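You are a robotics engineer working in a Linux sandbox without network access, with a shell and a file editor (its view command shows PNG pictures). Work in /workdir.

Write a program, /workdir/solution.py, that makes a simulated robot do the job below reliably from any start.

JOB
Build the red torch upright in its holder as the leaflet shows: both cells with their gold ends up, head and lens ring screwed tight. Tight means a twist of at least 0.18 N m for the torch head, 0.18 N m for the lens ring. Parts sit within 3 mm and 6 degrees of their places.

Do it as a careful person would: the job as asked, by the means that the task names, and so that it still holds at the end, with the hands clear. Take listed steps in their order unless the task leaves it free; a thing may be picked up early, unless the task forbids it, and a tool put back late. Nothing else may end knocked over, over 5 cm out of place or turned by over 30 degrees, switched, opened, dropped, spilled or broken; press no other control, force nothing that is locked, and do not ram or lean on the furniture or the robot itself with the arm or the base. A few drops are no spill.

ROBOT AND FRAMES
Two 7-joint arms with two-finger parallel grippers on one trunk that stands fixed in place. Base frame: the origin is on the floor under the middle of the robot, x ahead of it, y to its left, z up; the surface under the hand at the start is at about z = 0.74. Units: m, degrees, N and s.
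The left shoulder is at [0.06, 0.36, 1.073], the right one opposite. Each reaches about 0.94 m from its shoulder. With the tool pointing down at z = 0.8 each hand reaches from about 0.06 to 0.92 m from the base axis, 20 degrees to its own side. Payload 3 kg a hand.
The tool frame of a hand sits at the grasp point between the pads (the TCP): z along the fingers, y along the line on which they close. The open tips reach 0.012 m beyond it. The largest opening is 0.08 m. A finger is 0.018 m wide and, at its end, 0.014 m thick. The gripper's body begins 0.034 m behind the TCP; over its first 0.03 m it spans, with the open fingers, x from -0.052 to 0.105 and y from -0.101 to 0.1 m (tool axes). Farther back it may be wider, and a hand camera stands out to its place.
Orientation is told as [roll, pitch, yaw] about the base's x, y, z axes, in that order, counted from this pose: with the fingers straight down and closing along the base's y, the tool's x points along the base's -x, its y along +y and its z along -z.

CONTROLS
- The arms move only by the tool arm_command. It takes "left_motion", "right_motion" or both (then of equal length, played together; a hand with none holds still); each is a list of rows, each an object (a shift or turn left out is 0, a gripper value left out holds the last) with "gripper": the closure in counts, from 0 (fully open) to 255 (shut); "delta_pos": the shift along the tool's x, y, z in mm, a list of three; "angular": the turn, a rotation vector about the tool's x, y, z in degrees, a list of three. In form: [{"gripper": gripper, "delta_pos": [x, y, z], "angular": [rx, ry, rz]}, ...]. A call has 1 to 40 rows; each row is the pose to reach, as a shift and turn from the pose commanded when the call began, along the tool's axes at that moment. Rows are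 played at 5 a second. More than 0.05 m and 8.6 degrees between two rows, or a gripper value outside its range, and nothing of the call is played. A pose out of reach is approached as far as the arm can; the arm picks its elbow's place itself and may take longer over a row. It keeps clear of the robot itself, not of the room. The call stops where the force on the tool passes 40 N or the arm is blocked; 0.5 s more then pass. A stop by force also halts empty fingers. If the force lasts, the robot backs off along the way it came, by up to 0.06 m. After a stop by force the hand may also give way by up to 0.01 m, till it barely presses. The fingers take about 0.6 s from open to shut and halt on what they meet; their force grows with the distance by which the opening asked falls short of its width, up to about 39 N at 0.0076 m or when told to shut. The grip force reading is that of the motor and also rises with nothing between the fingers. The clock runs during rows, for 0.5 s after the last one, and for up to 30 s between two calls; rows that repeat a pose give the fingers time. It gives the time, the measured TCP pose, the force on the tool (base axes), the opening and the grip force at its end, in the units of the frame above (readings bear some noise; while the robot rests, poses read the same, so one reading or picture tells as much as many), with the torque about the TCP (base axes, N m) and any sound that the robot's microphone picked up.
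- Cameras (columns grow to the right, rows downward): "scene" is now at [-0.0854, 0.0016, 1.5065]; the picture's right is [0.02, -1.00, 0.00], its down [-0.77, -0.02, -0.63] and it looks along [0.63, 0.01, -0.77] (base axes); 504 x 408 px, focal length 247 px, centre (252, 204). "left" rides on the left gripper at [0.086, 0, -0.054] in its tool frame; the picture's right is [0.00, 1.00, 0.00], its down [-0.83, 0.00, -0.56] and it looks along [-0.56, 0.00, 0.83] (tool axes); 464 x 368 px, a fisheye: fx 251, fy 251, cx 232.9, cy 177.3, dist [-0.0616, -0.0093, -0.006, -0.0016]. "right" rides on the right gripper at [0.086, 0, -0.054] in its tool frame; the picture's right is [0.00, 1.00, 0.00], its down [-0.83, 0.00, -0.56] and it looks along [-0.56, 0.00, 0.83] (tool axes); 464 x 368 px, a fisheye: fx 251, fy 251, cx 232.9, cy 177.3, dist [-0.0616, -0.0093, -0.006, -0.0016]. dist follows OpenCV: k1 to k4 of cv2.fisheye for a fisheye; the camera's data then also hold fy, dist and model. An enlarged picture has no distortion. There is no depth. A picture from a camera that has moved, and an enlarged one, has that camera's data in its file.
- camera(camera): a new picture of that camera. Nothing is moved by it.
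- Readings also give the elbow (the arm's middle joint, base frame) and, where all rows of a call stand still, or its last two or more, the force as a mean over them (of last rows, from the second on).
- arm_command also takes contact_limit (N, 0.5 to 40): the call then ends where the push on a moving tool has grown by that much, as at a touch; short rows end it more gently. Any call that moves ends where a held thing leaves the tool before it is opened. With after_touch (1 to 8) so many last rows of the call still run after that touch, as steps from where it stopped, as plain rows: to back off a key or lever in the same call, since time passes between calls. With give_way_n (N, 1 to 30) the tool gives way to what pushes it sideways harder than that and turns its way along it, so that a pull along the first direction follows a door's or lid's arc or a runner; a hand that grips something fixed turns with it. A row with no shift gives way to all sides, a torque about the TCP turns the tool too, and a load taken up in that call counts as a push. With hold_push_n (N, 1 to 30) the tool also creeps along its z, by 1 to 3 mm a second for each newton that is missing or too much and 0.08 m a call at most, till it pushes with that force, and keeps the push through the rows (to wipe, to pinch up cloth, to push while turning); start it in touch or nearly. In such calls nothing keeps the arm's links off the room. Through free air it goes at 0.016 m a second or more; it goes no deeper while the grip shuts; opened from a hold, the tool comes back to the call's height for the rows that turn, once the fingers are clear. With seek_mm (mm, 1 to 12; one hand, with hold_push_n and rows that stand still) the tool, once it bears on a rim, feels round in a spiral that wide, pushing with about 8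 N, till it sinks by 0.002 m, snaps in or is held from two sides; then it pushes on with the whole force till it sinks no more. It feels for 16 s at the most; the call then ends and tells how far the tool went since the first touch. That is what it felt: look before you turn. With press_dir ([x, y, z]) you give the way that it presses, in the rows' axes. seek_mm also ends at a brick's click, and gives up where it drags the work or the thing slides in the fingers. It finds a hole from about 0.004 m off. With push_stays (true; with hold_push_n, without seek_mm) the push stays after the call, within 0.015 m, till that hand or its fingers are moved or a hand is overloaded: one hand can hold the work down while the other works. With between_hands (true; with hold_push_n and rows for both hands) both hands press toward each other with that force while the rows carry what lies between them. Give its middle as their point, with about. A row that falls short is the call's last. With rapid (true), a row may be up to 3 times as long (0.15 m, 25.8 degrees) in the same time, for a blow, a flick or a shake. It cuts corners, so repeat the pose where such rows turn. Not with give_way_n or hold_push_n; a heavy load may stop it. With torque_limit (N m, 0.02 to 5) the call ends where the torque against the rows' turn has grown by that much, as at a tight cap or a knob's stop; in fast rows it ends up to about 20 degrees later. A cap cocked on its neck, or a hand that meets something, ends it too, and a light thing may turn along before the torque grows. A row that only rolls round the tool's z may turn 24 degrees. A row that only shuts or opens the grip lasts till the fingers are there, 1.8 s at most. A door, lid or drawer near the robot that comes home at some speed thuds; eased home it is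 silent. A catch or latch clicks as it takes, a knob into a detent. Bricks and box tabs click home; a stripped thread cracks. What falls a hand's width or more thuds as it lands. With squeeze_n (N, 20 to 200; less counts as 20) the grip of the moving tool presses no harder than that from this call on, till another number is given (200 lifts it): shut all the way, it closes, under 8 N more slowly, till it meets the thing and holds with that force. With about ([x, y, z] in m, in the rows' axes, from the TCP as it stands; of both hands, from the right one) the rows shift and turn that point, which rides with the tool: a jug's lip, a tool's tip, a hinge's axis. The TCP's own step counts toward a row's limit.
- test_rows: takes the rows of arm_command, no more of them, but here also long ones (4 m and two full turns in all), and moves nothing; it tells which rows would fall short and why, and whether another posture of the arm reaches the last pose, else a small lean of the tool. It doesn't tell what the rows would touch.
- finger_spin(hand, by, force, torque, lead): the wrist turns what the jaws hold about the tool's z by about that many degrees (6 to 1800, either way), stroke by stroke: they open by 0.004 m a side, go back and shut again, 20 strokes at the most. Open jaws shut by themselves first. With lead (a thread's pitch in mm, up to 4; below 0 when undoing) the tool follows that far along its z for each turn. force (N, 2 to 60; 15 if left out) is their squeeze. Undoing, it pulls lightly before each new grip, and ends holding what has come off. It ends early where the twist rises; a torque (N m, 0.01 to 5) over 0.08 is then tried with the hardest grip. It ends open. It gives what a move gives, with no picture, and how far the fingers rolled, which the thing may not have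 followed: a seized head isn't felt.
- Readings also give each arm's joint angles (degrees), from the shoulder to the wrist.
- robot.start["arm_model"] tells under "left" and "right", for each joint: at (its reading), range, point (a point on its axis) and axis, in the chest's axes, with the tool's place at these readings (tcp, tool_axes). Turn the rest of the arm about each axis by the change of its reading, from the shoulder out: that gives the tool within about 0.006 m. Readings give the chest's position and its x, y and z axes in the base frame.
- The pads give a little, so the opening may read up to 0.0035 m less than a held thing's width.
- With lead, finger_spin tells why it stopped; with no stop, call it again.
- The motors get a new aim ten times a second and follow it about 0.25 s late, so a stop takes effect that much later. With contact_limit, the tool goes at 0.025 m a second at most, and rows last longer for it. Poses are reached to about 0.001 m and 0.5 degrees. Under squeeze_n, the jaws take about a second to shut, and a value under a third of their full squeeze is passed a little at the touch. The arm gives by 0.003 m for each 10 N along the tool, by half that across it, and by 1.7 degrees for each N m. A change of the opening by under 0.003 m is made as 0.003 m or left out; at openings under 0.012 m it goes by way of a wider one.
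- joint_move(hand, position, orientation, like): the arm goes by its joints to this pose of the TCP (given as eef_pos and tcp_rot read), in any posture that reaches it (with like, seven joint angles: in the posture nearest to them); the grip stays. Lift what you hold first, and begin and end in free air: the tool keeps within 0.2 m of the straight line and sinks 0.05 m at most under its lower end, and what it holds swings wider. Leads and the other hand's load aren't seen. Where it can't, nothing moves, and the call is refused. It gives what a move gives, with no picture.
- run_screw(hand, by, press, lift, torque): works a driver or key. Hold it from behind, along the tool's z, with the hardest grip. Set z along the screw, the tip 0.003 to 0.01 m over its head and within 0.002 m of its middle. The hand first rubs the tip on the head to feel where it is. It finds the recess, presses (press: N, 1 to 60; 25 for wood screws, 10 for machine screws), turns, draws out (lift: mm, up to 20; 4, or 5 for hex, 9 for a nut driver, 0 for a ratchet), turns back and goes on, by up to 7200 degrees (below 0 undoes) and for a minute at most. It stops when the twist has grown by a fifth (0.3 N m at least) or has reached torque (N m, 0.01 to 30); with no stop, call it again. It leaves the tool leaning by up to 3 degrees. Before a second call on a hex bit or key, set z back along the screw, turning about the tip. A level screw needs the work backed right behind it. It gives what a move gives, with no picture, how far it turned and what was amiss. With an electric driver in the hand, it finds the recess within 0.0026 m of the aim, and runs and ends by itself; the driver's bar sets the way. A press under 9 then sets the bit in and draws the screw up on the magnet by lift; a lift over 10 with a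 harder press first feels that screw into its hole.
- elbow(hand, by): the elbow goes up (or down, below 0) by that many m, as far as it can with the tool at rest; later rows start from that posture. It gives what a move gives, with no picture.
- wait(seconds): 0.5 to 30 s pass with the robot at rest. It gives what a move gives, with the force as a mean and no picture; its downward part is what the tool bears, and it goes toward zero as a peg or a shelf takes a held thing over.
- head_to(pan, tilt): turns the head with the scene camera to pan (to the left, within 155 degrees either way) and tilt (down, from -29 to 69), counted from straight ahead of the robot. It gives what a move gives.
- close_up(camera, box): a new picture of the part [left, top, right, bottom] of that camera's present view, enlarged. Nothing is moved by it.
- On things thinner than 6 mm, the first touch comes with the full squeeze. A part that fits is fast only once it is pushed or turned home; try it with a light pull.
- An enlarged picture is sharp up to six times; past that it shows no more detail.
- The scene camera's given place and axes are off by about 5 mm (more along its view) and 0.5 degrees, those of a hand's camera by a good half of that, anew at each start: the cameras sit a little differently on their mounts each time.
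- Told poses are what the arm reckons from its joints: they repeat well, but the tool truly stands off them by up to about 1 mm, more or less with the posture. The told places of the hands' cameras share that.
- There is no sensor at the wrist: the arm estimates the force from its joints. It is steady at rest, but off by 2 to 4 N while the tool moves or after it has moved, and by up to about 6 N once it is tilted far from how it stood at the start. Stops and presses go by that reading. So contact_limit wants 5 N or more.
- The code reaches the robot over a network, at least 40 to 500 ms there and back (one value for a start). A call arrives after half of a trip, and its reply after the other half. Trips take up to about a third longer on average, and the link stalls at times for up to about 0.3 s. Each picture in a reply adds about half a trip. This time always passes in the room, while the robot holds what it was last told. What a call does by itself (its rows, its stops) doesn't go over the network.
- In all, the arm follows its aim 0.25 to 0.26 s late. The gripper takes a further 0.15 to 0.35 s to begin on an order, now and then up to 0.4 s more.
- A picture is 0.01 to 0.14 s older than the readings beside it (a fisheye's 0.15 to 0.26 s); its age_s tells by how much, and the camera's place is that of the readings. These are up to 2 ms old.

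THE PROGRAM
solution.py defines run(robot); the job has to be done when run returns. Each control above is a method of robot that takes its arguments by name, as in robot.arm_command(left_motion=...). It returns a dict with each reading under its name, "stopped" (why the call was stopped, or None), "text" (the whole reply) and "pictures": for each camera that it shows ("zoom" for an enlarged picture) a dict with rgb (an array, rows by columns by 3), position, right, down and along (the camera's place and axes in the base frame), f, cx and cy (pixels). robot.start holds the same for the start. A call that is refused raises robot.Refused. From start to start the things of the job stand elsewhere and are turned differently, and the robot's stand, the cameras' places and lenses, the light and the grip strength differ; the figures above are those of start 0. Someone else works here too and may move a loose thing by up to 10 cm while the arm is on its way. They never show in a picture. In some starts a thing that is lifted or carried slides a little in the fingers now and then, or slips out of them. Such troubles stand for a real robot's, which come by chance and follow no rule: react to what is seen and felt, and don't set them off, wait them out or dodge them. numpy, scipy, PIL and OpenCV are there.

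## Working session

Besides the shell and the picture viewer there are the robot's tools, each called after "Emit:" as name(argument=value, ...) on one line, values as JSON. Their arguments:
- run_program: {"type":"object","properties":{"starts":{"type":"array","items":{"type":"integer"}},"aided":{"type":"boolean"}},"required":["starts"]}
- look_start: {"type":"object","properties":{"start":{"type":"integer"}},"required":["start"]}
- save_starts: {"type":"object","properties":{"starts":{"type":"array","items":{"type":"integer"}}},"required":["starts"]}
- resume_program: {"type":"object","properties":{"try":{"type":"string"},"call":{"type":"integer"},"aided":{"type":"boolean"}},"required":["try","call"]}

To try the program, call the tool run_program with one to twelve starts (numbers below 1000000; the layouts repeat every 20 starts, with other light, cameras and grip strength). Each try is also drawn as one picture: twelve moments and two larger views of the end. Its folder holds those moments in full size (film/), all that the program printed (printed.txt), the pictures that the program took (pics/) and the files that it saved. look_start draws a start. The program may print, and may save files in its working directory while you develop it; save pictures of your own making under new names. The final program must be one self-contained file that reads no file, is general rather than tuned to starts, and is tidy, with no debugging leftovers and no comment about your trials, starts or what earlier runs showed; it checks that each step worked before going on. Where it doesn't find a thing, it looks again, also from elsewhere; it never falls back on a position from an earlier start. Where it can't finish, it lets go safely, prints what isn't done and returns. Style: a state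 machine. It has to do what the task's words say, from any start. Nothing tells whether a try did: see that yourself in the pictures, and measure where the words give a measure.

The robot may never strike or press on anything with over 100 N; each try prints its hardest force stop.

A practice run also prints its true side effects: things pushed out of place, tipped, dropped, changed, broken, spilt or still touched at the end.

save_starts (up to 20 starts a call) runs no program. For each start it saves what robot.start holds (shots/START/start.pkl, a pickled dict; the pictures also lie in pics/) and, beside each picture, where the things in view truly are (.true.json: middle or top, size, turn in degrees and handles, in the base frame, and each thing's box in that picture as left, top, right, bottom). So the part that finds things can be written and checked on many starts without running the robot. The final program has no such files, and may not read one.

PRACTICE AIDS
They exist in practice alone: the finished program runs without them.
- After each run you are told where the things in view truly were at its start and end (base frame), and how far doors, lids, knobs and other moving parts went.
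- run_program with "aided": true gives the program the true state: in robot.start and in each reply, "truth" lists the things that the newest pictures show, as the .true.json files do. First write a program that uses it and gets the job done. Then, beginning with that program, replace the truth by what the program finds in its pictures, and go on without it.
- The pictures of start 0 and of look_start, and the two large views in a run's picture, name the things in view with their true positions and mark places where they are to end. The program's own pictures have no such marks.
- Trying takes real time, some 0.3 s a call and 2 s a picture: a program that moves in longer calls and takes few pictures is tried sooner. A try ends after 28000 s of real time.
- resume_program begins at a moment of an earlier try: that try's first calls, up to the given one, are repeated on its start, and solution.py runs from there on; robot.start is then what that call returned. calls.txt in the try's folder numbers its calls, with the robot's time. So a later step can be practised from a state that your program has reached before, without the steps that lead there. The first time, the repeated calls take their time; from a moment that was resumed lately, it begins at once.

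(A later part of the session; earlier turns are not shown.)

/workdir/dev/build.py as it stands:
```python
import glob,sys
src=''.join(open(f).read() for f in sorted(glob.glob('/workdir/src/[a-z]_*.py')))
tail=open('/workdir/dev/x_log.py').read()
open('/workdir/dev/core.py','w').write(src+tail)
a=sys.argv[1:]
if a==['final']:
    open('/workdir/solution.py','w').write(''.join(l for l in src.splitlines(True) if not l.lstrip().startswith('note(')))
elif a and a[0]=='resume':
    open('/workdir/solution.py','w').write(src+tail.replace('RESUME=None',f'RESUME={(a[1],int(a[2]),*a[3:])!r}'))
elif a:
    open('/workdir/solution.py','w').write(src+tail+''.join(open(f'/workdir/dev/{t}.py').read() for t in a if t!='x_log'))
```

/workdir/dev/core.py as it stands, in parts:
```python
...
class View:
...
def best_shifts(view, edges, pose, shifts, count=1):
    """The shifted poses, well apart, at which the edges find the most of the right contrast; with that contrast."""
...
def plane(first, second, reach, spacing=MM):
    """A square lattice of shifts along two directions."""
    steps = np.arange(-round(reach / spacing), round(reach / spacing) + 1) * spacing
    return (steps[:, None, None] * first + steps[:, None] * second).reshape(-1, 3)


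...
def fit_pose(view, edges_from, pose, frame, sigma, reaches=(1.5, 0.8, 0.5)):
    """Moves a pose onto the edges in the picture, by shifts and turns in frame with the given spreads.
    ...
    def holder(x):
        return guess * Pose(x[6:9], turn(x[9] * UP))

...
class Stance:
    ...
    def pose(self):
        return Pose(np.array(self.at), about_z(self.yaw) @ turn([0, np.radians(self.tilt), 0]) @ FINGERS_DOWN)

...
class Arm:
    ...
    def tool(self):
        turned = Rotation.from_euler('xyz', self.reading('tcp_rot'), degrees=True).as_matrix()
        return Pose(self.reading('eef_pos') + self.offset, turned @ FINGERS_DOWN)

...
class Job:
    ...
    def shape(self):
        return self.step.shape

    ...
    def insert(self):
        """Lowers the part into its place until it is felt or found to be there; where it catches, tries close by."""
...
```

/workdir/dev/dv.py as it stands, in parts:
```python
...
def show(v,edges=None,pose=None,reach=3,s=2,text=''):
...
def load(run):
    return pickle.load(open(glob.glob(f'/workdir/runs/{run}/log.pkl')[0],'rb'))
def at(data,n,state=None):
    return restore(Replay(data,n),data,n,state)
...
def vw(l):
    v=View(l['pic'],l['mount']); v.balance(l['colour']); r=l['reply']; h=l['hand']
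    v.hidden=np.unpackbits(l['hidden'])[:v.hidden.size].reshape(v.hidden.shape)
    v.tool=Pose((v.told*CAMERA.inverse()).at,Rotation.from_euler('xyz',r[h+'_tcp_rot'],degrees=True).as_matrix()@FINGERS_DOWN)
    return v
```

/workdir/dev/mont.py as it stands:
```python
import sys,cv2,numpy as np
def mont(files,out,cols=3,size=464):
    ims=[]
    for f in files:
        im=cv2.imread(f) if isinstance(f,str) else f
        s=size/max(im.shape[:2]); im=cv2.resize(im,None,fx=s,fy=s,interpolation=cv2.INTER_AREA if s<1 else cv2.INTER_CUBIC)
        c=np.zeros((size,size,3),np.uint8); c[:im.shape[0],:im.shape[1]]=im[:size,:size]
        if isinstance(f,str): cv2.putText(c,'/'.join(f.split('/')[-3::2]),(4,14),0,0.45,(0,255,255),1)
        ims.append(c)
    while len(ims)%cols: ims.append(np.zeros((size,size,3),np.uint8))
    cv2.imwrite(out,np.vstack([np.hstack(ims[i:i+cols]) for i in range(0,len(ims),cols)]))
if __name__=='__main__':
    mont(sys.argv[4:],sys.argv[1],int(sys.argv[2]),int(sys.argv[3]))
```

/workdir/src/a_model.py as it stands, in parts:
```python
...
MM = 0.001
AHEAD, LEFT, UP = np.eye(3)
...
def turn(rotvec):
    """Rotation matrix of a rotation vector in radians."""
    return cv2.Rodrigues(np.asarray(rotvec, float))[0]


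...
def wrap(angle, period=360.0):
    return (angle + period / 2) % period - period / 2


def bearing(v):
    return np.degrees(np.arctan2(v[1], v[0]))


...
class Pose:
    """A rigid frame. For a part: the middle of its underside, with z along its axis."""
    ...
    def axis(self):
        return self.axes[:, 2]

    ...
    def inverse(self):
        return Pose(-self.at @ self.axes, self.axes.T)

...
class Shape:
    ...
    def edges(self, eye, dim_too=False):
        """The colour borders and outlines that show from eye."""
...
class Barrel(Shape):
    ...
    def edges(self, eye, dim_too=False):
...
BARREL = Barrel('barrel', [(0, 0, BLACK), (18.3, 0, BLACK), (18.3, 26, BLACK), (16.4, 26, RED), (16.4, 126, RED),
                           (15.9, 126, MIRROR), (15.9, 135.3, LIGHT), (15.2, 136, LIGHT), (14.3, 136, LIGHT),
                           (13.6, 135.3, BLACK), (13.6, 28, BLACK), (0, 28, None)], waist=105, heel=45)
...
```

```bash
cd /workdir && cat runs/027_start41/dbg.txt | cut -c1-330; cat runs/027_start41/printed.txt
```

```text
11 4s SURVEY->CALIBRATE  <holder 1.00> cell 0.97 mirr 0.85 lamp 0.96 barr 0.87 lens 0.89 cell 0.86 head 0.57
37 67s CALIBRATE->PLAN l [-0.2 -0.   2.3] [ 0.6315 -0.0204  0.74  ] r [-2.2 -1.6  4.9] [ 0.6284 -0.0203  0.74  ] missing [] res 0.24 views 4 res 0.21 views 4
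37 67s PLAN->APPROACH barrel right at [ 0.4996 -0.0519  0.862 ] yaw 35 tilt 0 clear 127 spare 212
41 78s APPROACH->GRASP  share 0.75 moved 1.8 lean 0
45 84s GRASP->CARRY gap 0.0322 held [ -0.4   0.7 122.7] ax [ 0.2 -0.4] share 0.78
50 96s INSERT->CHECK  slide [-0.1  0.   0.1] [-0.1  0.  -0. ] 0.70 z 9.3
53 98s CHECK->PLAN  share 0.80 off [-0.   0.5 -0.7] tilt [-0.3 -0.4]
53 98s PLAN->APPROACH cell right at [0.6303 0.1149 0.783 ] yaw 40 tilt 0 clear 30 spare 36
   stock - ['cell [0.63  0.115 0.765]'] + ['cell [0.676 0.081 0.765]']
57 106s APPROACH->PLAN  <cell [0.676 0.081 0.765] 0 0.97>
57 106s PLAN->APPROACH cell right at [ 0.6955 -0.1095  0.783 ] yaw -9 tilt 0 clear 22 spare 94
61 114s APPROACH->GRASP  share 0.96 moved 2.0 lean 0
65 122s GRASP->CARRY gap 0.0259 held [-0.2 -0.1 42.5] ax [ 0. -0.] share 0.96
70 133s INSERT->CHECK  slide [ 0.1  0.  -0. ] [-0.2 -0.  -0. ] 0.82 z 116.8
73 135s CHECK->PLAN  share 0.73 off [ 0.8  0.  -1.2] tilt [-0.1  0.1]
74 143s PLAN->APPROACH cell left at [0.6757 0.0813 0.783 ] yaw -74 tilt 0 clear 12 spare 101
78 147s APPROACH->GRASP  share 0.99 moved 2.1 lean 0
82 153s GRASP->CARRY gap 0.0254 held [ 0.8 -0.5 43.1] ax [0. 0.] share 0.98
87 164s INSERT->CHECK  slide [-0.  -0.  -0.1] [0.1 0.  0. ] 0.88 z 117.1
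90 167s CHECK->PLAN  share 0.77 off [-0.1  0.3 -1. ] tilt [-0.5  0.9]
90 167s PLAN->APPROACH lamp insert left at [0.7118 0.1332 0.759 ] yaw 21 tilt 0 clear 28 spare 83
94 174s APPROACH->GRASP  share 0.97 moved 0.7 lean 0
98 180s GRASP->CARRY gap 0.0295 held [ 1.2 -0.4 18.4] ax [0.4 0. ] share 0.95
103 190s INSERT->CHECK  slide [-0.1  0.   0. ] [ 0.1 -0.   0. ] 0.95 z 141.4
106 193s CHECK->PLAN  share 0.95 off [ 0.1  0.3 -0.7] tilt [-0.4 -0.2]
107 199s PLAN->APPROACH head right at [ 0.4442 -0.224   0.781 ] yaw 59 tilt 10 clear 35 spare 336
111 204s APPROACH->GRASP  share 0.81 moved 1.7 lean 0
115 210s GRASP->CARRY gap 0.049 held [-6.8 -0.  40.5] ax [ 9.9 -0. ] share 0.65
   [119 222s arm_command] stopped in row 11 (right hand): TOUCH p[0.631, -0.0202, 0.9205] F[0.9, -0.8, 0.6]
119 222s INSERT->SCREW  slide [-0.4  0.3  0.6] [-0.2 -0.2 -0. ] 0.69 z 139.6
   [124 298s finger_spin] fingers rolled: 1030.0 | strokes: 7 p[0.6307, -0.0211, 0.9172] F[1.2, 0.8, 0.7]
   [125 323s finger_spin] fingers rolled: 64.0 | strokes: 3 | stopped: the twist at the wrist rose to the torque asked for p[0.6304, -0.0205, 0.9169] F[-0.3, 0.2, 0.1]
128 326s CHECK->PLAN  share 0.72 off [ 0.7 -0.3 -1.5] tilt [-0.3  0.1]
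129 331s PLAN->APPROACH mirror cup left at [0.6838 0.038  0.776 ] yaw -87 tilt -20 clear 12 spare 96
133 336s APPROACH->GRASP  share 0.81 moved 5.4 lean 0
137 342s GRASP->CARRY gap 0.0451 held [13.5 -0.2 33.7] ax [-19.3  -0. ] share 0.96
142 354s INSERT->CHECK  slide [ 0.1  0.  -0.1] [ 0.  -0.1 -0. ] 0.81 z 166.4
145 356s CHECK->PLAN  share 0.92 off [-1.1 -0.3 -0.5] tilt [-0.2  0.3]
145 356s PLAN->APPROACH lens ring left at [ 0.568  -0.1294  0.756 ] yaw -84 tilt 0 clear 26 spare 42
149 360s APPROACH->GRASP  share 0.76 moved 1.5 lean 0
153 367s GRASP->CARRY gap 0.0547 held [ 0.6 -0.3 15.2] ax [0.1 0. ] share 0.87
   [157 377s arm_command] stopped in row 7 (left hand): TOUCH p[0.6307, -0.0221, 0.9505] F[1.3, -0.4, 2.9]
   [161 382s arm_command] stopped in row 7 (left hand): TOUCH p[0.6309, -0.0213, 0.9402] F[0.6, -1.4, 2.9]
161 382s INSERT->SCREW  slide [ 0.7 -0.  -0.4] [-0.2 -0.  -0. ] 0.82 slide [-0.   0.1 -0. ] [-0.7 -0.1 -0. ] 0.93 z 184.6
   [162 448s finger_spin] fingers rolled: 1070.0 | strokes: 7 p[0.6315, -0.0184, 0.9388] F[-0.1, -1.0, -0.2]
   [163 470s finger_spin] fingers rolled: 12.0 | strokes: 2 | stopped: the twist at the wrist rose to the torque asked for p[0.631, -0.019, 0.9386] F[0.7, -1.1, 2.0]
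166 472s CHECK->FINISH  share 0.91 off [ 0.1  0.3 -0.9] tilt [-0.6  0.5]
167 476s FINISH->END 
The torch is built.
```

```bash
cd /workdir && sed -n 1,22p runs/027_start40/dbg.txt | cut -c1-520; echo; grep -n "" runs/027_start45/dbg.txt | sed -n '/left the tool/,$p' | awk -F: '$1>38' | cut -c1-480 | head -70
```

```text
11 4s SURVEY->CALIBRATE  <holder 1.00> mirr 0.95 lamp 0.88 barr 0.90 lens 0.70 head 0.74 cell 0.80 cell 0.95
37 73s CALIBRATE->PLAN l [-3.6 -0.2  2.3] [0.6309 0.0286 0.74  ] r [ 0.1 -1.4 -1.9] [0.6288 0.0311 0.74  ] missing [] res 0.24 views 4 res 0.15 views 4
37 73s PLAN->APPROACH barrel left at [0.6329 0.2694 0.862 ] yaw -9 tilt 0 clear 112 spare 203
41 83s APPROACH->GRASP  share 0.71 moved 3.1 lean 0
45 90s GRASP->CARRY gap 0.0326 held [ -0.9   0.5 121.6] ax [ 0.7 -0.2] share 0.82
   [49 101s arm_command] stopped in row 9 (left hand): TOUCH p[0.6323, 0.0269, 0.8934] F[-1.0, 2.5, 0.2]
   [53 107s arm_command] stopped in row 11 (left hand): TOUCH p[0.6321, 0.0279, 0.8777] F[0.1, -0.4, -0.5]
   [57 114s arm_command] stopped in row 7 (left hand): TOUCH p[0.6312, 0.0277, 0.8941] F[0.9, 0.5, 0.1]
   [61 119s arm_command] stopped in row 7 (left hand): TOUCH p[0.6312, 0.0278, 0.8935] F[0.4, -0.6, 1.3]
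   [65 126s arm_command] stopped in row 9 (left hand): TOUCH p[0.6316, 0.0275, 0.8819] F[-0.6, 1.3, 0.1]
   [69 132s arm_command] stopped in row 7 (left hand): TOUCH p[0.632, 0.0274, 0.8935] F[1.1, 0.9, 1.2]
70 133s INSERT->SET_DOWN  slide [-0.6  0.2 -1. ] [ 1.  -0.2  0. ] 0.72 slide [ 1.   0.  -0.1] [-0.5 -0.  -0. ] 0.70 slide [-0.3 -0.2  0.1] [0.1 0.1 0. ] 0.72 slide [-1.1  0.5 -0.2] [ 0.5 -0.2  0. ] 0.71 slide [-0.  -0.4 -0.1] [ 0.   0.2 -0. ] 0.69 slide [0.  0.  0.3] [-0. -0.  0.] 0.67
   [72 139s arm_command] stopped in row 5 (left hand): TOUCH p[0.6488, 0.2598, 0.8634] F[-0.8, -0.2, 2.3]
74 141s SET_DOWN->PLAN  to [0.65  0.258 0.861] yaw -40 tilt 2 lean 0
74 141s PLAN->APPROACH barrel left at [0.648  0.2618 0.862 ] yaw -39 tilt 0 clear 96 spare 187
78 148s APPROACH->GRASP  share 0.69 moved 1.8 lean 0
82 160s GRASP->CARRY gap 0.0324 held [  0.1  -0.4 122.1] ax [0.1 0.2] share 0.72
87 172s INSERT->CHECK  slide [-0. -0. -0.] [0. 0. 0.] 0.71 z 9.1
90 175s CHECK->PLAN  share 0.63 off [ 0.4 -0.5 -1.2] tilt [-0.1  0.1]
90 175s PLAN->APPROACH cell left at [0.5182 0.3095 0.783 ] yaw -26 tilt 0 clear 119 spare 313
94 184s APPROACH->GRASP  share 0.97 moved 0.8 lean 0
98 190s GRASP->CARRY gap 0.0254 held [ 0.2  0.  42.9] ax [ 0.1 -0. ] share 0.97

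39:139 266s APPROACH->GRASP  share 0.96 moved 3.6 lean 0
40:143 273s GRASP->CARRY gap 0.0295 held [-3.8  0.4 19. ] ax [10.2 -0. ] share 0.96
41:148 284s INSERT->CHECK  slide [-0.1 -0.   0.1] [-0.1  0.  -0. ] 0.92 z 141.5
42:151 287s CHECK->PLAN  share 0.93 off [ 0.1 -0.3 -0.2] tilt [ 1.6 -1.5]
43:152 292s PLAN->APPROACH head right at [ 0.735  -0.2852  0.781 ] yaw -74 tilt 0 clear 22 spare 98
44:156 297s APPROACH->GRASP  share 0.79 moved 2.2 lean 0
45:160 304s GRASP->CARRY gap 0.0488 held [-0.1 -0.1 41.4] ax [-0. -0.] share 0.67
46:   [164 316s arm_command] stopped in row 11 (right hand): TOUCH p[0.5802, -0.0204, 0.9206] F[-0.2, -0.8, 0.7]
47:164 316s INSERT->SCREW  slide [ 0.1  0.1 -0.1] [-0.1  0.   0. ] 0.62 z 140.2
48:   [165 378s finger_spin] fingers rolled: 940.0 | strokes: 6 p[0.579, -0.0194, 0.9174] F[-1.2, 0.4, -1.2]
49:   [166 404s finger_spin] fingers rolled: 142.0 | strokes: 3 | stopped: the twist at the wrist rose to the torque asked for p[0.5797, -0.0198, 0.9173] F[-1.5, -0.7, -2.3]
50:169 406s CHECK->PLAN  share 0.82 off [ 0.5 -0.  -1.1] tilt [-0.3 -0. ]
51:169 406s PLAN->APPROACH mirror cup right at [ 0.5562 -0.0955  0.776 ] yaw 88 tilt -20 clear 14 spare 221
52:173 413s APPROACH->GRASP  share 0.84 moved 6.1 lean 0
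53:177 420s GRASP->CARRY gap 0.0462 held [12.9  0.1 33.5] ax [-19.6   0. ] share 0.85
54:182 432s INSERT->CHECK  slide [-0.2 -0.   0.1] [ 0.1 -0.  -0. ] 0.80 z 166.9
55:185 435s CHECK->PLAN  share 0.84 off [ 0.1 -0.5 -0.2] tilt [-0.1 -0. ]
56:185 435s PLAN->APPROACH lens ring right at [ 0.5041 -0.2064  0.756 ] yaw 39 tilt 10 clear 57 spare 266
57:190 440s APPROACH->GRASP  share 0.75 moved 2.2 lean 0
58:194 448s GRASP->CARRY gap 0.0554 held [-3.  -0.  15.6] ax [10.2 -0. ] share 0.90
59:   [195 453s arm_command] heard: thud | stopped in row 17 (right hand): the held thing left the tool; the commanded pose is now the measured one p[0.5397, -0.1166, 0.9752] F[-0.2, -0.4, -2.1]
60:196 455s CARRY->SEARCH 
61:200 458s SEARCH->PLAN  <lens ring [ 0.556 -0.106  0.749] 180 0.61>
62:200 458s PLAN->APPROACH lens ring right at [ 0.5555 -0.1133  0.7571] yaw 87 tilt -25 clear 7 spare 221
63:205 468s APPROACH->PLAN  share 0.58 moved 18.2 lean 0
64:205 468s PLAN->APPROACH lens ring right at [ 0.5543 -0.104   0.756 ] yaw 87 tilt 0 clear 6 spare 213
65:209 474s APPROACH->PLAN  share 0.75 moved 3.2 lean 8
66:209 474s PLAN->APPROACH lens ring right at [ 0.5547 -0.1069  0.7587] yaw 87 tilt 0 clear 9 spare 215
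67:213 482s APPROACH->GRASP  share 0.72 moved 0.2 lean 7
68:217 490s GRASP->CARRY gap 0.0555 held [-2.  -0.7 16.5] ax [4.3 1.6] share 0.69
69:   [221 500s arm_command] stopped in row 8 (right hand): TOUCH p[0.5807, -0.0203, 0.9496] F[-1.3, -0.2, 1.1]
70:   [225 505s arm_command] stopped in row 6 (right hand): TOUCH p[0.5811, -0.0198, 0.9497] F[-0.4, -0.4, 0.7]
71:   [229 510s arm_command] stopped in row 5 (right hand): TOUCH p[0.5795, -0.0207, 0.9495] F[-0.1, -0.5, -1.0]
72:   [233 515s arm_command] stopped in row 6 (right hand): TOUCH p[0.5808, -0.0189, 0.9496] F[-0.6, 1.4, -1.5]
73:   [237 520s arm_command] stopped in row 6 (right hand): TOUCH p[0.58, -0.0211, 0.9492] F[-0.3, 0.0, -0.9]
74:   [241 525s arm_command] stopped in row 6 (right hand): TOUCH p[0.58, -0.0207, 0.949] F[-0.9, -1.0, -1.5]
75:242 526s INSERT->SET_DOWN  slide [ 0.6  0.3 -0.5] [-0.9  0.1 -0.1] 0.79 slide [ 0.7  0.5 -1.2] [-1.  -0.3 -0.1] 0.87 slide [ 0.4  0.2 -0.2] [-1.1 -0.2 -0. ] 0.78 slide [ 0.1 -0.1  0. ] [-1.  -0.2 -0. ] 0.80 slide [ 0.2  0.  -0.1] [-0.9 -0.2 -0. ] 0.82 slide [ 0.3 -0.1 -0. ] [-1.3 -0.1  0. ] 0.83
76:   [244 533s arm_command] stopped in row 5 (right hand): TOUCH p[0.6173, -0.2205, 0.7543] F[-0.4, -1.3, 0.1]
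77:246 535s SET_DOWN->PLAN  to [ 0.616 -0.22   0.755] yaw 134 tilt -2 lean 1
78:246 535s PLAN->APPROACH lens ring right at [ 0.6158 -0.2207  0.756 ] yaw 34 tilt 0 clear 42 spare 197
79:250 541s APPROACH->PLAN  share 0.86 moved 18.1 lean 180
80:250 541s PLAN->APPROACH lens ring right at [ 0.6214 -0.2259  0.7571] yaw 124 tilt -25 clear 20 spare 150
81:254 549s APPROACH->GRASP  share 0.85 moved 1.8 lean 180
82:258 557s GRASP->SET_DOWN gap 0.055 held [-7.2  0.1  2.6] ax [24. -0.] share 0.80
83:264 569s SET_DOWN->PLAN  to [ 0.453 -0.213  0.776] yaw 109 tilt 64 lean 91
84:264 569s PLAN->APPROACH lens ring right at [ 0.457  -0.2217  0.7703] yaw -70 tilt 25 clear 28 spare 314
85:269 578s APPROACH->GRASP  share 0.91 moved 16.2 lean 90
86:273 586s GRASP->SET_DOWN gap 0.0552 held [ 7.1 -0.1  6.9] ax [-51.9   0.3] share 0.90
87:   [275 597s arm_command] stopped in row 15 (right hand): the held thing left the tool; the commanded pose is now the measured one p[0.5428, -0.2212, 0.8358] F[-0.6, 1.1, -2.3]
88:276 599s SET_DOWN->SEARCH  to [ 0.545 -0.222  0.765] yaw 196 tilt -30 lean 35
89:281 606s SEARCH->PLAN  <lens ring [ 0.675 -0.269  0.749] 180 0.89>
90:281 606s PLAN->APPROACH lens ring right at [ 0.6696 -0.2644  0.7567] yaw -42 tilt -20 clear 15 spare 175
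91:   [284 620s elbow] right hand out of reach, approached as far as the arm can: row 1 p[0.6696, -0.264, 0.8188] F[0.4, -0.3, -2.5]
92:287 621s APPROACH->GRASP  share 0.81 moved 0.9 lean 180
93:291 630s GRASP->SET_DOWN gap 0.0554 held [-7.2  0.5  1.7] ax [19.5  0. ] share 0.95
94:298 645s SET_DOWN->PLAN  to [ 0.455 -0.216  0.776] yaw 109 tilt 64 lean 96
95:298 645s PLAN->APPROACH lens ring right at [ 0.4563 -0.221   0.7703] yaw -71 tilt 25 clear 28 spare 315
96:303 655s APPROACH->GRASP  share 0.93 moved 3.8 lean 90
97:307 663s GRASP->SET_DOWN gap 0.0554 held [7.4 0.  7. ] ax [-52.   -0.1] share 0.96
98:   [310 676s elbow] right hand out of reach, approached as far as the arm can: row 1 p[0.5456, -0.2221, 0.78] F[0.2, 0.1, -2.1]
99:   [311 678s arm_command] stopped in row 5 (right hand): TOUCH p[0.5462, -0.2217, 0.7647] F[-1.5, 0.0, 0.3]
100:313 681s SET_DOWN->PLAN  to [ 0.545 -0.222  0.766] yaw 196 tilt -30 lean 35
101:313 681s PLAN->APPROACH lens ring right at [ 0.5522 -0.2197  0.756 ] yaw 26 tilt 0 clear 51 spare 257
102:318 689s APPROACH->GRASP  share 0.76 moved 8.8 lean 0
103:322 698s GRASP->CARRY gap 0.0554 held [-0.   0.1 16. ] ax [0.1 0. ] share 0.96
104:   [326 709s arm_command] stopped in row 9 (right hand): TOUCH p[0.581, -0.0204, 0.9395] F[-0.7, 0.1, 0.6]
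105:326 709s INSERT->SCREW  slide [0.1 0.1 0. ] [0.1 0.2 0. ] 0.92 z 184.6
106:   [327 771s finger_spin] fingers rolled: 1030.0 | strokes: 7 p[0.5809, -0.0194, 0.9362] F[0.4, -1.1, -2.1]
107:   [328 794s finger_spin] fingers rolled: 64.0 | strokes: 3 | stopped: the twist at the wrist rose to the torque asked for p[0.5806, -0.0202, 0.9364] F[0.8, -0.2, -1.2]
108:331 797s CHECK->FINISH  share 0.85 off [-0.4 -0.2 -1.4] tilt [-1.4 -1. ]
```

```bash
cd /workdir && cat dev/dv.py; cat dev/t_tr.py
```

```text
import sys; sys.path.insert(0,'/workdir/dev')
from core import *
import core,pickle,time,glob,json
from mont import mont
np.set_printoptions(precision=4,suppress=True,linewidth=200)
def show(v,edges=None,pose=None,reach=3,s=2,text=''):
    im=cv2.resize(np.clip(v.image*130,0,255).astype(np.uint8)[...,::-1],None,fx=s,fy=s,interpolation=cv2.INTER_CUBIC)
    im[cv2.resize(cv2.Canny(v.hidden*255,50,100),None,fx=s,fy=s,interpolation=cv2.INTER_NEAREST)>0]=(255,128,0)
    if edges is not None:
        q,n,ok=find_edges(v,edges,pose,reach)
        for p,qq,o in zip(v.project(pose(edges.points)),q,ok):
            cv2.circle(im,tuple(int(x) for x in np.clip((p+.5)*s*4,-1e5,1e5)),6,(0,255,0) if o else (255,0,255),-1,cv2.LINE_AA,2)
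    cv2.putText(im,text,(6,26),0,0.9,(0,255,255),2)
    return im
class Diverged(Exception): pass
class Replay:
    class Refused(Exception): pass
    def __init__(s,data,n=0): s.start=data['start']; s.rec=[r for r in data['rec'] if r[0]>n]
    def __getattr__(s,name):
        def g(**kw):
            if not s.rec or s.rec[0][1]!=name: raise Diverged(f'{name} {str(kw)[:100]} vs {s.rec and s.rec[0][:2]}')
            return s.rec.pop(0)[3]
        return g
def load(run):
    return pickle.load(open(glob.glob(f'/workdir/runs/{run}/log.pkl')[0],'rb'))
def at(data,n,state=None):
    return restore(Replay(data,n),data,n,state)
def fresh(data):
    j=Job(Spy(Replay(data))); core.CTX['job']=j; return j
def vw(l):
    v=View(l['pic'],l['mount']); v.balance(l['colour']); r=l['reply']; h=l['hand']
    v.hidden=np.unpackbits(l['hidden'])[:v.hidden.size].reshape(v.hidden.shape)
    v.tool=Pose((v.told*CAMERA.inverse()).at,Rotation.from_euler('xyz',r[h+'_tcp_rot'],degrees=True).as_matrix()@FINGERS_DOWN)
    return v
"""Truth trace: python3 dev/t_tr.py RUN NAME N0 N1"""
import sys; sys.path.insert(0,'/workdir/dev')
from dv import *
d=load(sys.argv[1])
for n,name,kw,r in d['rec']:
    if int(sys.argv[3])<=n<=int(sys.argv[4]):
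        h=next((k[:-7] for k in kw if k.endswith('_motion')),kw.get('hand'))
        print(n,name,h and (r[h+'_eef_pos'],r[h+'_tcp_rot'],r[h+'_finger_gap'],r[h+'_ft_force']),[(np.round(t['centre'],4).tolist(),round(t['tilt'],1)) for t in r.get('truth') or [] if sys.argv[2] in t['name']])
```

```bash
cd /workdir && python3 dev/build.py && cat > dev/t_hex.py <<'E'
import sys; sys.path.insert(0,'/workdir/dev')
from dv import *
T={40:-122,41:-113,42:126,43:114,44:-76,45:-156,46:-80,47:169,48:66,49:-177,50:-110,51:-72}
for s,t in T.items():
    d=load(f'027_start{s}')
    out=[]
    for n,st,_ in d['snap']:
        j,_=at(d,n,st)
        if j.index>0: break
        if st=='GRASP': out.append(f'approach {wrap(bearing(j.part.pose.axes[:,0])-t+30,60):.1f} goalyaw {wrap(j.goal.yaw-t,60):.0f}')
        if st=='CARRY':
            out.append(f'grasp {wrap(bearing((j.arm.tool*j.held).axes[:,0])-t+30,60):.1f} holder {wrap(bearing(j.arm.holder.axes[:,0]),60):.1f}')
    print(s,out)
E
python3 dev/t_hex.py
```

```text
40 ['approach -0.7 goalyaw -7', 'grasp -0.3 holder -0.2', 'approach 25.4 goalyaw 23', 'grasp 25.3 holder -0.2']
41 ['approach -0.0 goalyaw 28', 'grasp -0.4 holder -0.1']
42 ['approach -0.9 goalyaw -17', 'grasp -1.0 holder -0.3']
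43 ['approach 1.0 goalyaw -25', 'grasp 1.2 holder 0.2']
44 ['approach 0.7 goalyaw -25', 'grasp 0.5 holder -0.1']
45 ['approach 0.3 goalyaw 17', 'grasp 0.5 holder 0.3']
46 ['approach 0.7 goalyaw -1', 'grasp 0.5 holder -0.0']
47 ['approach -0.3 goalyaw -16', 'grasp -0.6 holder 0.0']
48 ['approach -0.6 goalyaw 18', 'grasp -0.5 holder -0.6']
49 ['approach -0.9 goalyaw 27', 'grasp -0.5 holder 0.2']
50 ['approach -0.3 goalyaw 20', 'grasp -0.5 holder 0.1']
51 ['approach -18.0 goalyaw -21', 'approach -0.8 goalyaw -22', 'grasp -0.6 holder -0.0']
```

```bash
cd /workdir && cat dev/mont.py; cat > dev/t_v.py <<'E'
import sys; sys.path.insert(0,'/workdir/dev')
from dv import *
d=load('027_start40')
ims=[]
for i,l in enumerate(d['log']):
    if l['n'] in (45,48,52,56,82,85):
        v=vw(l); nxt=d['log'][i+1]
        held=Pose(*nxt['held']) if nxt['held'] else Pose(*l['held'])
        pose=v.tool*held
        print(l['n'],l['state'],(held.at*1e3).round(1),np.degrees(held.axis[:2]).round(1),l['reply']['left_tcp_rot'],pose.at,np.degrees(pose.axis[:2]).round(1),wrap(bearing(pose.axes[:,0]),60))
        ims.append(show(v,BARREL.edges(pose.inverse()(v.eye)),pose,text=str(l['n'])))
print(ims[0].shape)
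ims=[cv2.resize(i,(620,620),interpolation=cv2.INTER_AREA) for i in ims]
cv2.imwrite('view/hex.png',np.vstack([np.hstack(ims[:3]),np.hstack((ims+ims)[3:6])]))
E
python3 dev/t_v.py
```

```text
import sys,cv2,numpy as np
def mont(files,out,cols=3,size=464):
    ims=[]
    for f in files:
        im=cv2.imread(f) if isinstance(f,str) else f
        s=size/max(im.shape[:2]); im=cv2.resize(im,None,fx=s,fy=s,interpolation=cv2.INTER_AREA if s<1 else cv2.INTER_CUBIC)
        c=np.zeros((size,size,3),np.uint8); c[:im.shape[0],:im.shape[1]]=im[:size,:size]
        if isinstance(f,str): cv2.putText(c,'/'.join(f.split('/')[-3::2]),(4,14),0,0.45,(0,255,255),1)
        ims.append(c)
    while len(ims)%cols: ims.append(np.zeros((size,size,3),np.uint8))
    cv2.imwrite(out,np.vstack([np.hstack(ims[i:i+cols]) for i in range(0,len(ims),cols)]))
if __name__=='__main__':
    mont(sys.argv[4:],sys.argv[1],int(sys.argv[2]),int(sys.argv[3]))
45 GRASP [ -0.9   0.5 121.6] [ 0.7 -0.2] [-0.1, 0.3, -9.1] [0.6348 0.2673 0.7404] [-0.4 -0.1] 27.70855861500729
48 INSERT [ -1.5   0.8 120.6] [ 1.7 -0.4] [0.1, 0.8, -36.6] [0.6325 0.0294 0.7995] [-1.1  0.1] 0.18758354759829743
52 INSERT [ -0.4   0.8 120.4] [ 1.3 -0.4] [-0.1, 1.8, -37.0] [0.6291 0.0291 0.7893] [ 0.2 -0.6] -0.23346223456417547
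56 INSERT [ -0.7   0.6 120.6] [ 1.4 -0.4] [-0.1, 1.1, -36.7] [0.6316 0.0282 0.7886] [-0.4 -0. ] 0.05026276869476476
82 GRASP [  0.1  -0.4 122.1] [0.1 0.2] [0.1, 0.1, -39.7] [0.6462 0.2617 0.7394] [0.1 0.1] -6.715459183614982
85 INSERT [  0.1  -0.4 122.1] [0.1 0.2] [-0.2, 0.0, -33.3] [0.6305 0.0282 0.8   ] [0.1 0.4] -0.31568153468311877
(928, 928, 3)
```

View /workdir/view/hex.png

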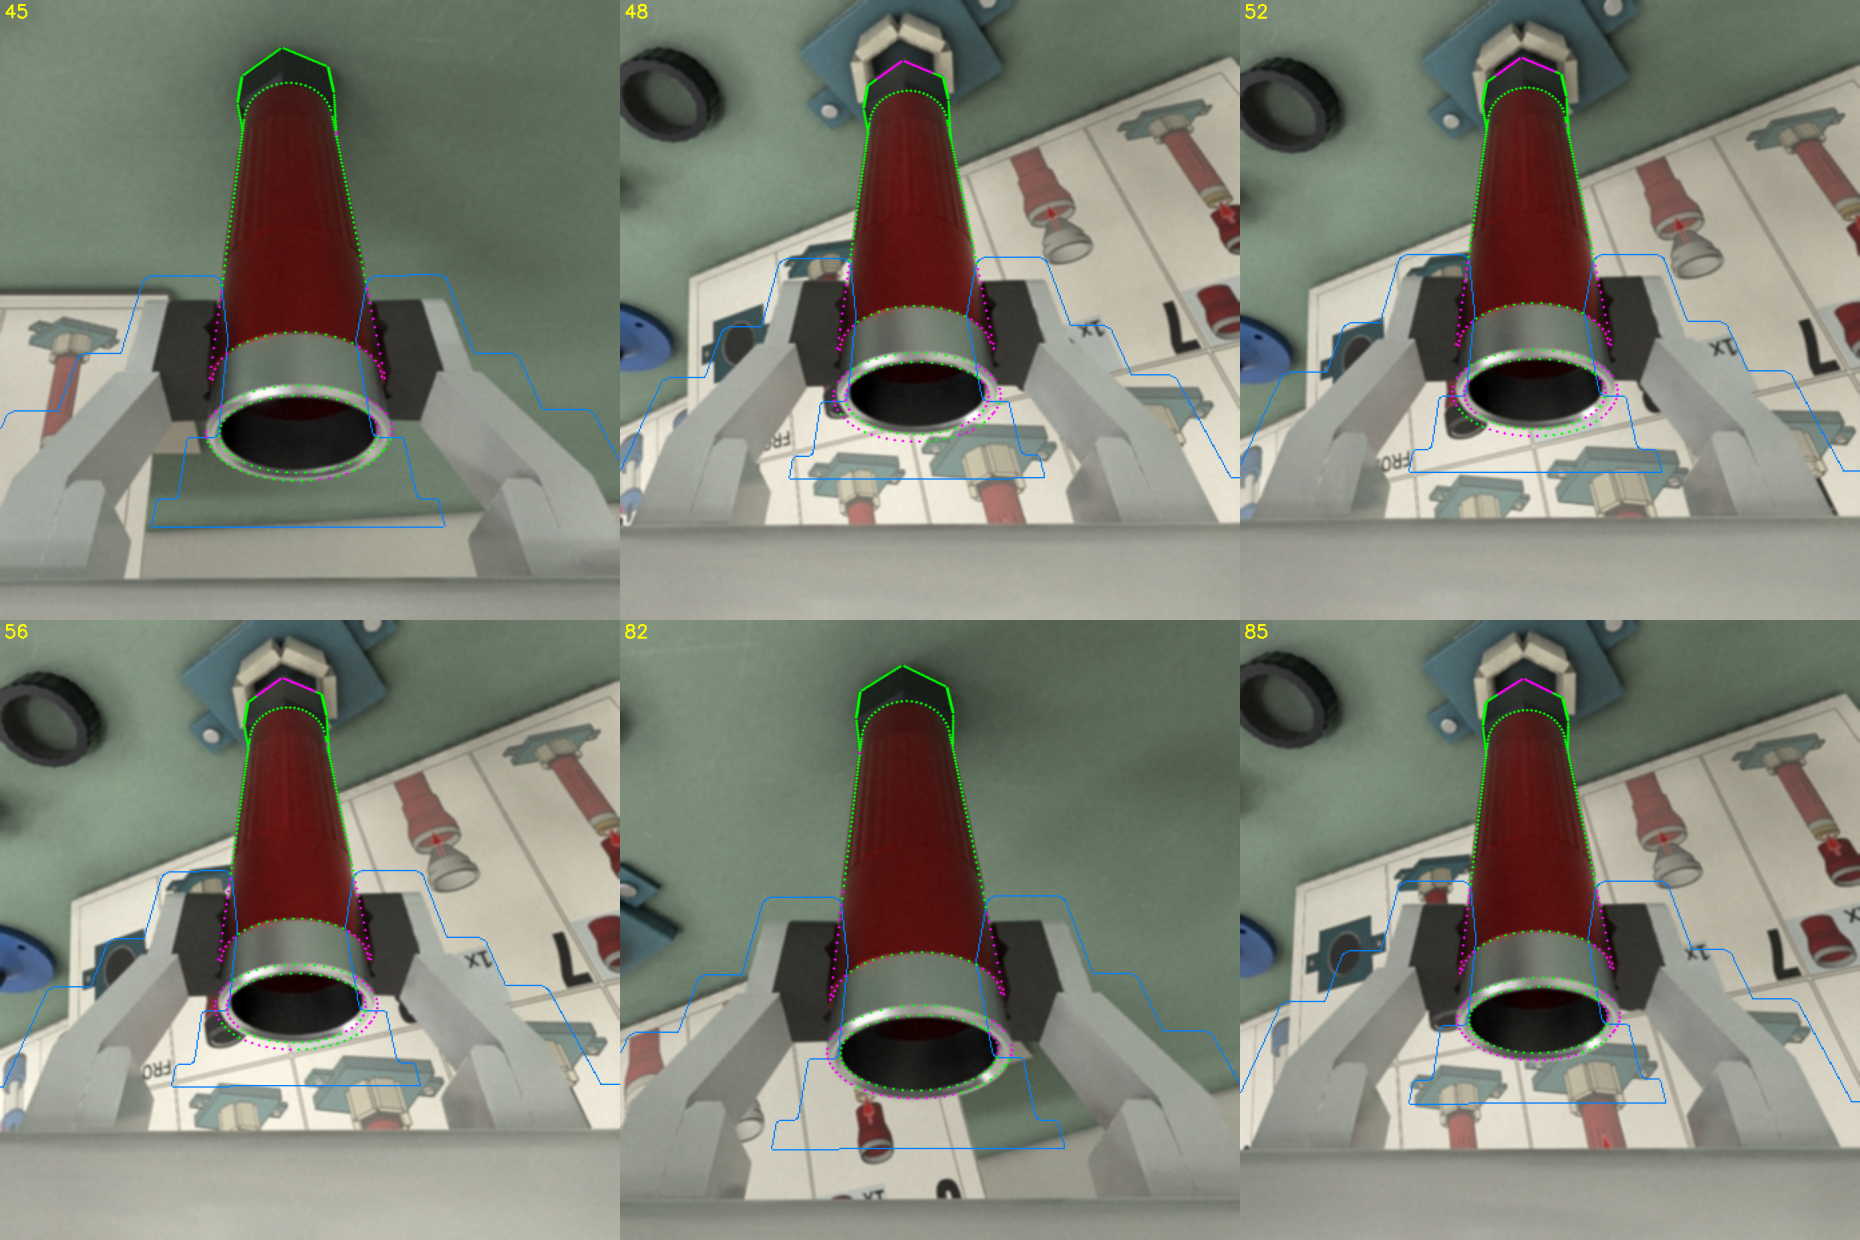

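```bash
cd /workdir && cat > dev/t_v2.py <<'E'
import sys; sys.path.insert(0,'/workdir/dev')
from dv import *
d=load('027_start40')
j,_=at(d,45,'CARRY'); usual,before=j.last_fit; print(usual,before.at*1e3,np.degrees(before.axis[:2]))
sigma = np.array([4 * MM, 0.7 * MM, 4 * MM, 0.005, 0.1, 0.002])
for l in d['log']:
    if l['n'] in (48,52,56):
        v=vw(l); tool=v.tool; shape=BARREL; held=before
        shifts = plane(tool.axes[:, 0], tool.axis, 16 * MM)
        swung = [tool * Pose(np.zeros(3), turn(np.radians(a) * LEFT)) * held for a in range(-30, 31, 6)]
        slid = sorted((best_shifts(v, shape.edges(pose.inverse()(v.eye)), pose, shifts)[0] for pose in swung),key=score)
        for name,st in [('un',tool*held)]+[(f'sl{c:.2f}',p) for c,p in slid[-3:]]+[(f'z{z}',tool*Pose(z*MM*UP)*held) for z in (1,2,3,4,6)]:
            s,p=fit_pose(v,shape.edges,st,tool,sigma); h=tool.inverse()*p; h0=tool.inverse()*st
            c=best_shifts(v,shape.edges(p.inverse()(v.eye)),p,np.zeros((1,3)))[0][0]
            print(l['n'],name,(h0.at*1e3).round(1),'->',f'{s:.2f} c {c:.2f}',(h.at*1e3).round(1),np.degrees(h.axis[:2]).round(1))
E
python3 dev/t_v2.py
```

```text
0.8153846153846154 [ -0.8762   0.5307 121.5403] [ 0.6875 -0.2369]
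48 un [ -0.9   0.5 121.5] -> 0.72 c 0.61 [ -1.5   0.8 120.6] [ 1.7 -0.4]
48 sl0.45 [  8.4   0.5 125.1] -> 0.34 c 0.44 [  8.6  -0.  124.5] [-10.   0.]
48 sl0.52 [  0.8   0.5 124. ] -> 0.42 c 0.52 [  0.8   0.8 123.9] [-5.1 -0.3]
48 sl0.65 [ -1.9   0.5 122.5] -> 0.72 c 0.63 [ -1.6   0.8 122.7] [ 0.6 -0.3]
48 z1 [ -0.9   0.5 122.5] -> 0.69 c 0.64 [ -1.3   0.8 123. ] [ 0.3 -0.3]
48 z2 [ -0.9   0.5 123.5] -> 0.61 c 0.51 [ -1.9   0.8 121.8] [ 2.2 -0.5]
48 z3 [ -0.9   0.5 124.5] -> 0.60 c 0.51 [ -1.7   0.8 121.8] [ 2.1 -0.4]
48 z4 [ -0.9   0.5 125.5] -> 0.50 c 0.42 [ -1.2   0.8 123.2] [ 1.8 -0.4]
48 z6 [ -0.9   0.5 127.5] -> 0.50 c 0.48 [ -1.4   0.8 122.3] [ 1.9 -0.4]
52 un [ -0.9   0.5 121.5] -> 0.71 c 0.59 [ -0.4   0.8 120.4] [ 1.3 -0.4]
52 sl0.50 [  8.4   0.5 117.1] -> 0.38 c 0.52 [  7.3   0.5 117. ] [-10.3  -0.3]
52 sl0.60 [  2.8   0.5 124. ] -> 0.44 c 0.56 [  3.8   1.  124.7] [-6.3 -0.6]
52 sl0.64 [ -0.9   0.5 121.5] -> 0.71 c 0.59 [ -0.4   0.8 120.4] [ 1.3 -0.4]
52 z1 [ -0.9   0.5 122.5] -> 0.60 c 0.50 [ -1.3   0.7 121.6] [ 2.  -0.4]
52 z2 [ -0.9   0.5 123.5] -> 0.60 c 0.50 [ -1.3   0.7 121.6] [ 2.  -0.4]
52 z3 [ -0.9   0.5 124.5] -> 0.60 c 0.50 [ -1.1   0.8 121.7] [ 1.8 -0.4]
52 z4 [ -0.9   0.5 125.5] -> 0.46 c 0.40 [  0.3   0.8 123. ] [ 0.9 -0.5]
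52 z6 [ -0.9   0.5 127.5] -> 0.47 c 0.43 [  0.3   0.8 122.7] [ 0.8 -0.5]
56 un [ -0.9   0.5 121.5] -> 0.73 c 0.60 [ -0.7   0.6 120.6] [ 1.4 -0.4]
56 sl0.52 [  8.4   0.5 118.1] -> 0.44 c 0.54 [  8.8   0.1 118.6] [-12.6  -0.3]
56 sl0.59 [  3.8   0.5 128. ] -> 0.59 c 0.54 [  5.6   0.2 123.9] [-3.  -0.1]
56 sl0.64 [ -1.9   0.5 122.5] -> 0.67 c 0.63 [ -0.7   0.6 123. ] [ 0.  -0.3]
56 z1 [ -0.9   0.5 122.5] -> 0.69 c 0.63 [ -0.6   0.7 123. ] [-0.  -0.3]
56 z2 [ -0.9   0.5 123.5] -> 0.62 c 0.50 [ -1.5   0.6 121.8] [ 2.  -0.4]
56 z3 [ -0.9   0.5 124.5] -> 0.60 c 0.49 [ -0.9   0.6 121.9] [ 1.7 -0.4]
56 z4 [ -0.9   0.5 125.5] -> 0.48 c 0.40 [ -0.1   0.7 123.1] [ 1.1 -0.4]
56 z6 [ -0.9   0.5 127.5] -> 0.49 c 0.45 [ -0.1   0.6 122.5] [ 1.1 -0.4]
```

```bash
cd /workdir && python3 dev/build.py final && cat > dev/lint.py <<'E'
import ast,collections,re
src=open('/workdir/solution.py').read(); t=ast.parse(src)
loads=collections.Counter()
for n in ast.walk(t):
    if isinstance(n,ast.Name) and isinstance(n.ctx,ast.Load): loads[n.id]+=1
    if isinstance(n,ast.Attribute) and isinstance(n.ctx,ast.Load): loads[n.attr]+=1
for n in ast.walk(t):
    if isinstance(n,(ast.FunctionDef,ast.ClassDef)) and not loads[n.name] and not n.name.startswith('__'): print('unused def',n.name,n.lineno)
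    if isinstance(n,ast.Attribute) and isinstance(n.ctx,ast.Store) and not loads[n.attr]: print('unused attr',n.attr,n.lineno)
    if isinstance(n,(ast.Import,ast.ImportFrom)):
        for a in n.names:
            if not loads[a.asname or a.name]: print('unused import',a.name)
    if isinstance(n,ast.FunctionDef):
        l={x.id for x in ast.walk(n) if isinstance(x,ast.Name) and isinstance(x.ctx,ast.Load)}
        s={x.id for x in ast.walk(n) if isinstance(x,ast.Name) and isinstance(x.ctx,ast.Store)}|{a.arg for a in n.args.args}
        for v in s-l-{'_','self'}: print('unused local',n.name,v,n.lineno)
for n in t.body:
    if isinstance(n,ast.Assign):
        for x in ast.walk(n):
            if isinstance(x,ast.Name) and isinstance(x.ctx,ast.Store) and not loads[x.id]: print('unused const',x.id)
import builtins
defined={x.id for x in ast.walk(t) if isinstance(x,ast.Name) and isinstance(x.ctx,ast.Store)}|{n.name for n in ast.walk(t) if isinstance(n,(ast.FunctionDef,ast.ClassDef))}|{a.arg for a in ast.walk(t) if isinstance(a,ast.arg)}|{a.asname or a.name for a in ast.walk(t) if isinstance(a,ast.alias)}|set(dir(builtins))|{n.name for n in ast.walk(t) if isinstance(n,ast.ExceptHandler)}
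print('undefined',{x.id for x in ast.walk(t) if isinstance(x,ast.Name)}-defined)
print('lines',src.count('\n'),'long',[i+1 for i,l in enumerate(src.split('\n')) if len(l)>120]); print(re.findall(r'.*(?:note\(|truth|open\(|print\().*',src))
E
python3 dev/lint.py
```

```text
unused local holder_edges eye 697
unused def survey 1440
unused def plan 1522
unused def approach 1543
unused def set_down 1582
unused def carry 1586
unused def insert 1596
unused def screw 1623
unused def check 1642
unused def retrieve 1671
unused def finish 1686
unused def give_up 1691
undefined set()
lines 1707 long []
["        print('The torch is built.')", "        print(f'Not done: {self.trouble}. Left to do: ' + ', '.join(step.shape.name for step in STEPS[self.index:]))"]
```

```bash
cd /workdir && cp solution.py dev/final_027.py && python3 dev/build.py x_log
```

```text
(no output)
```

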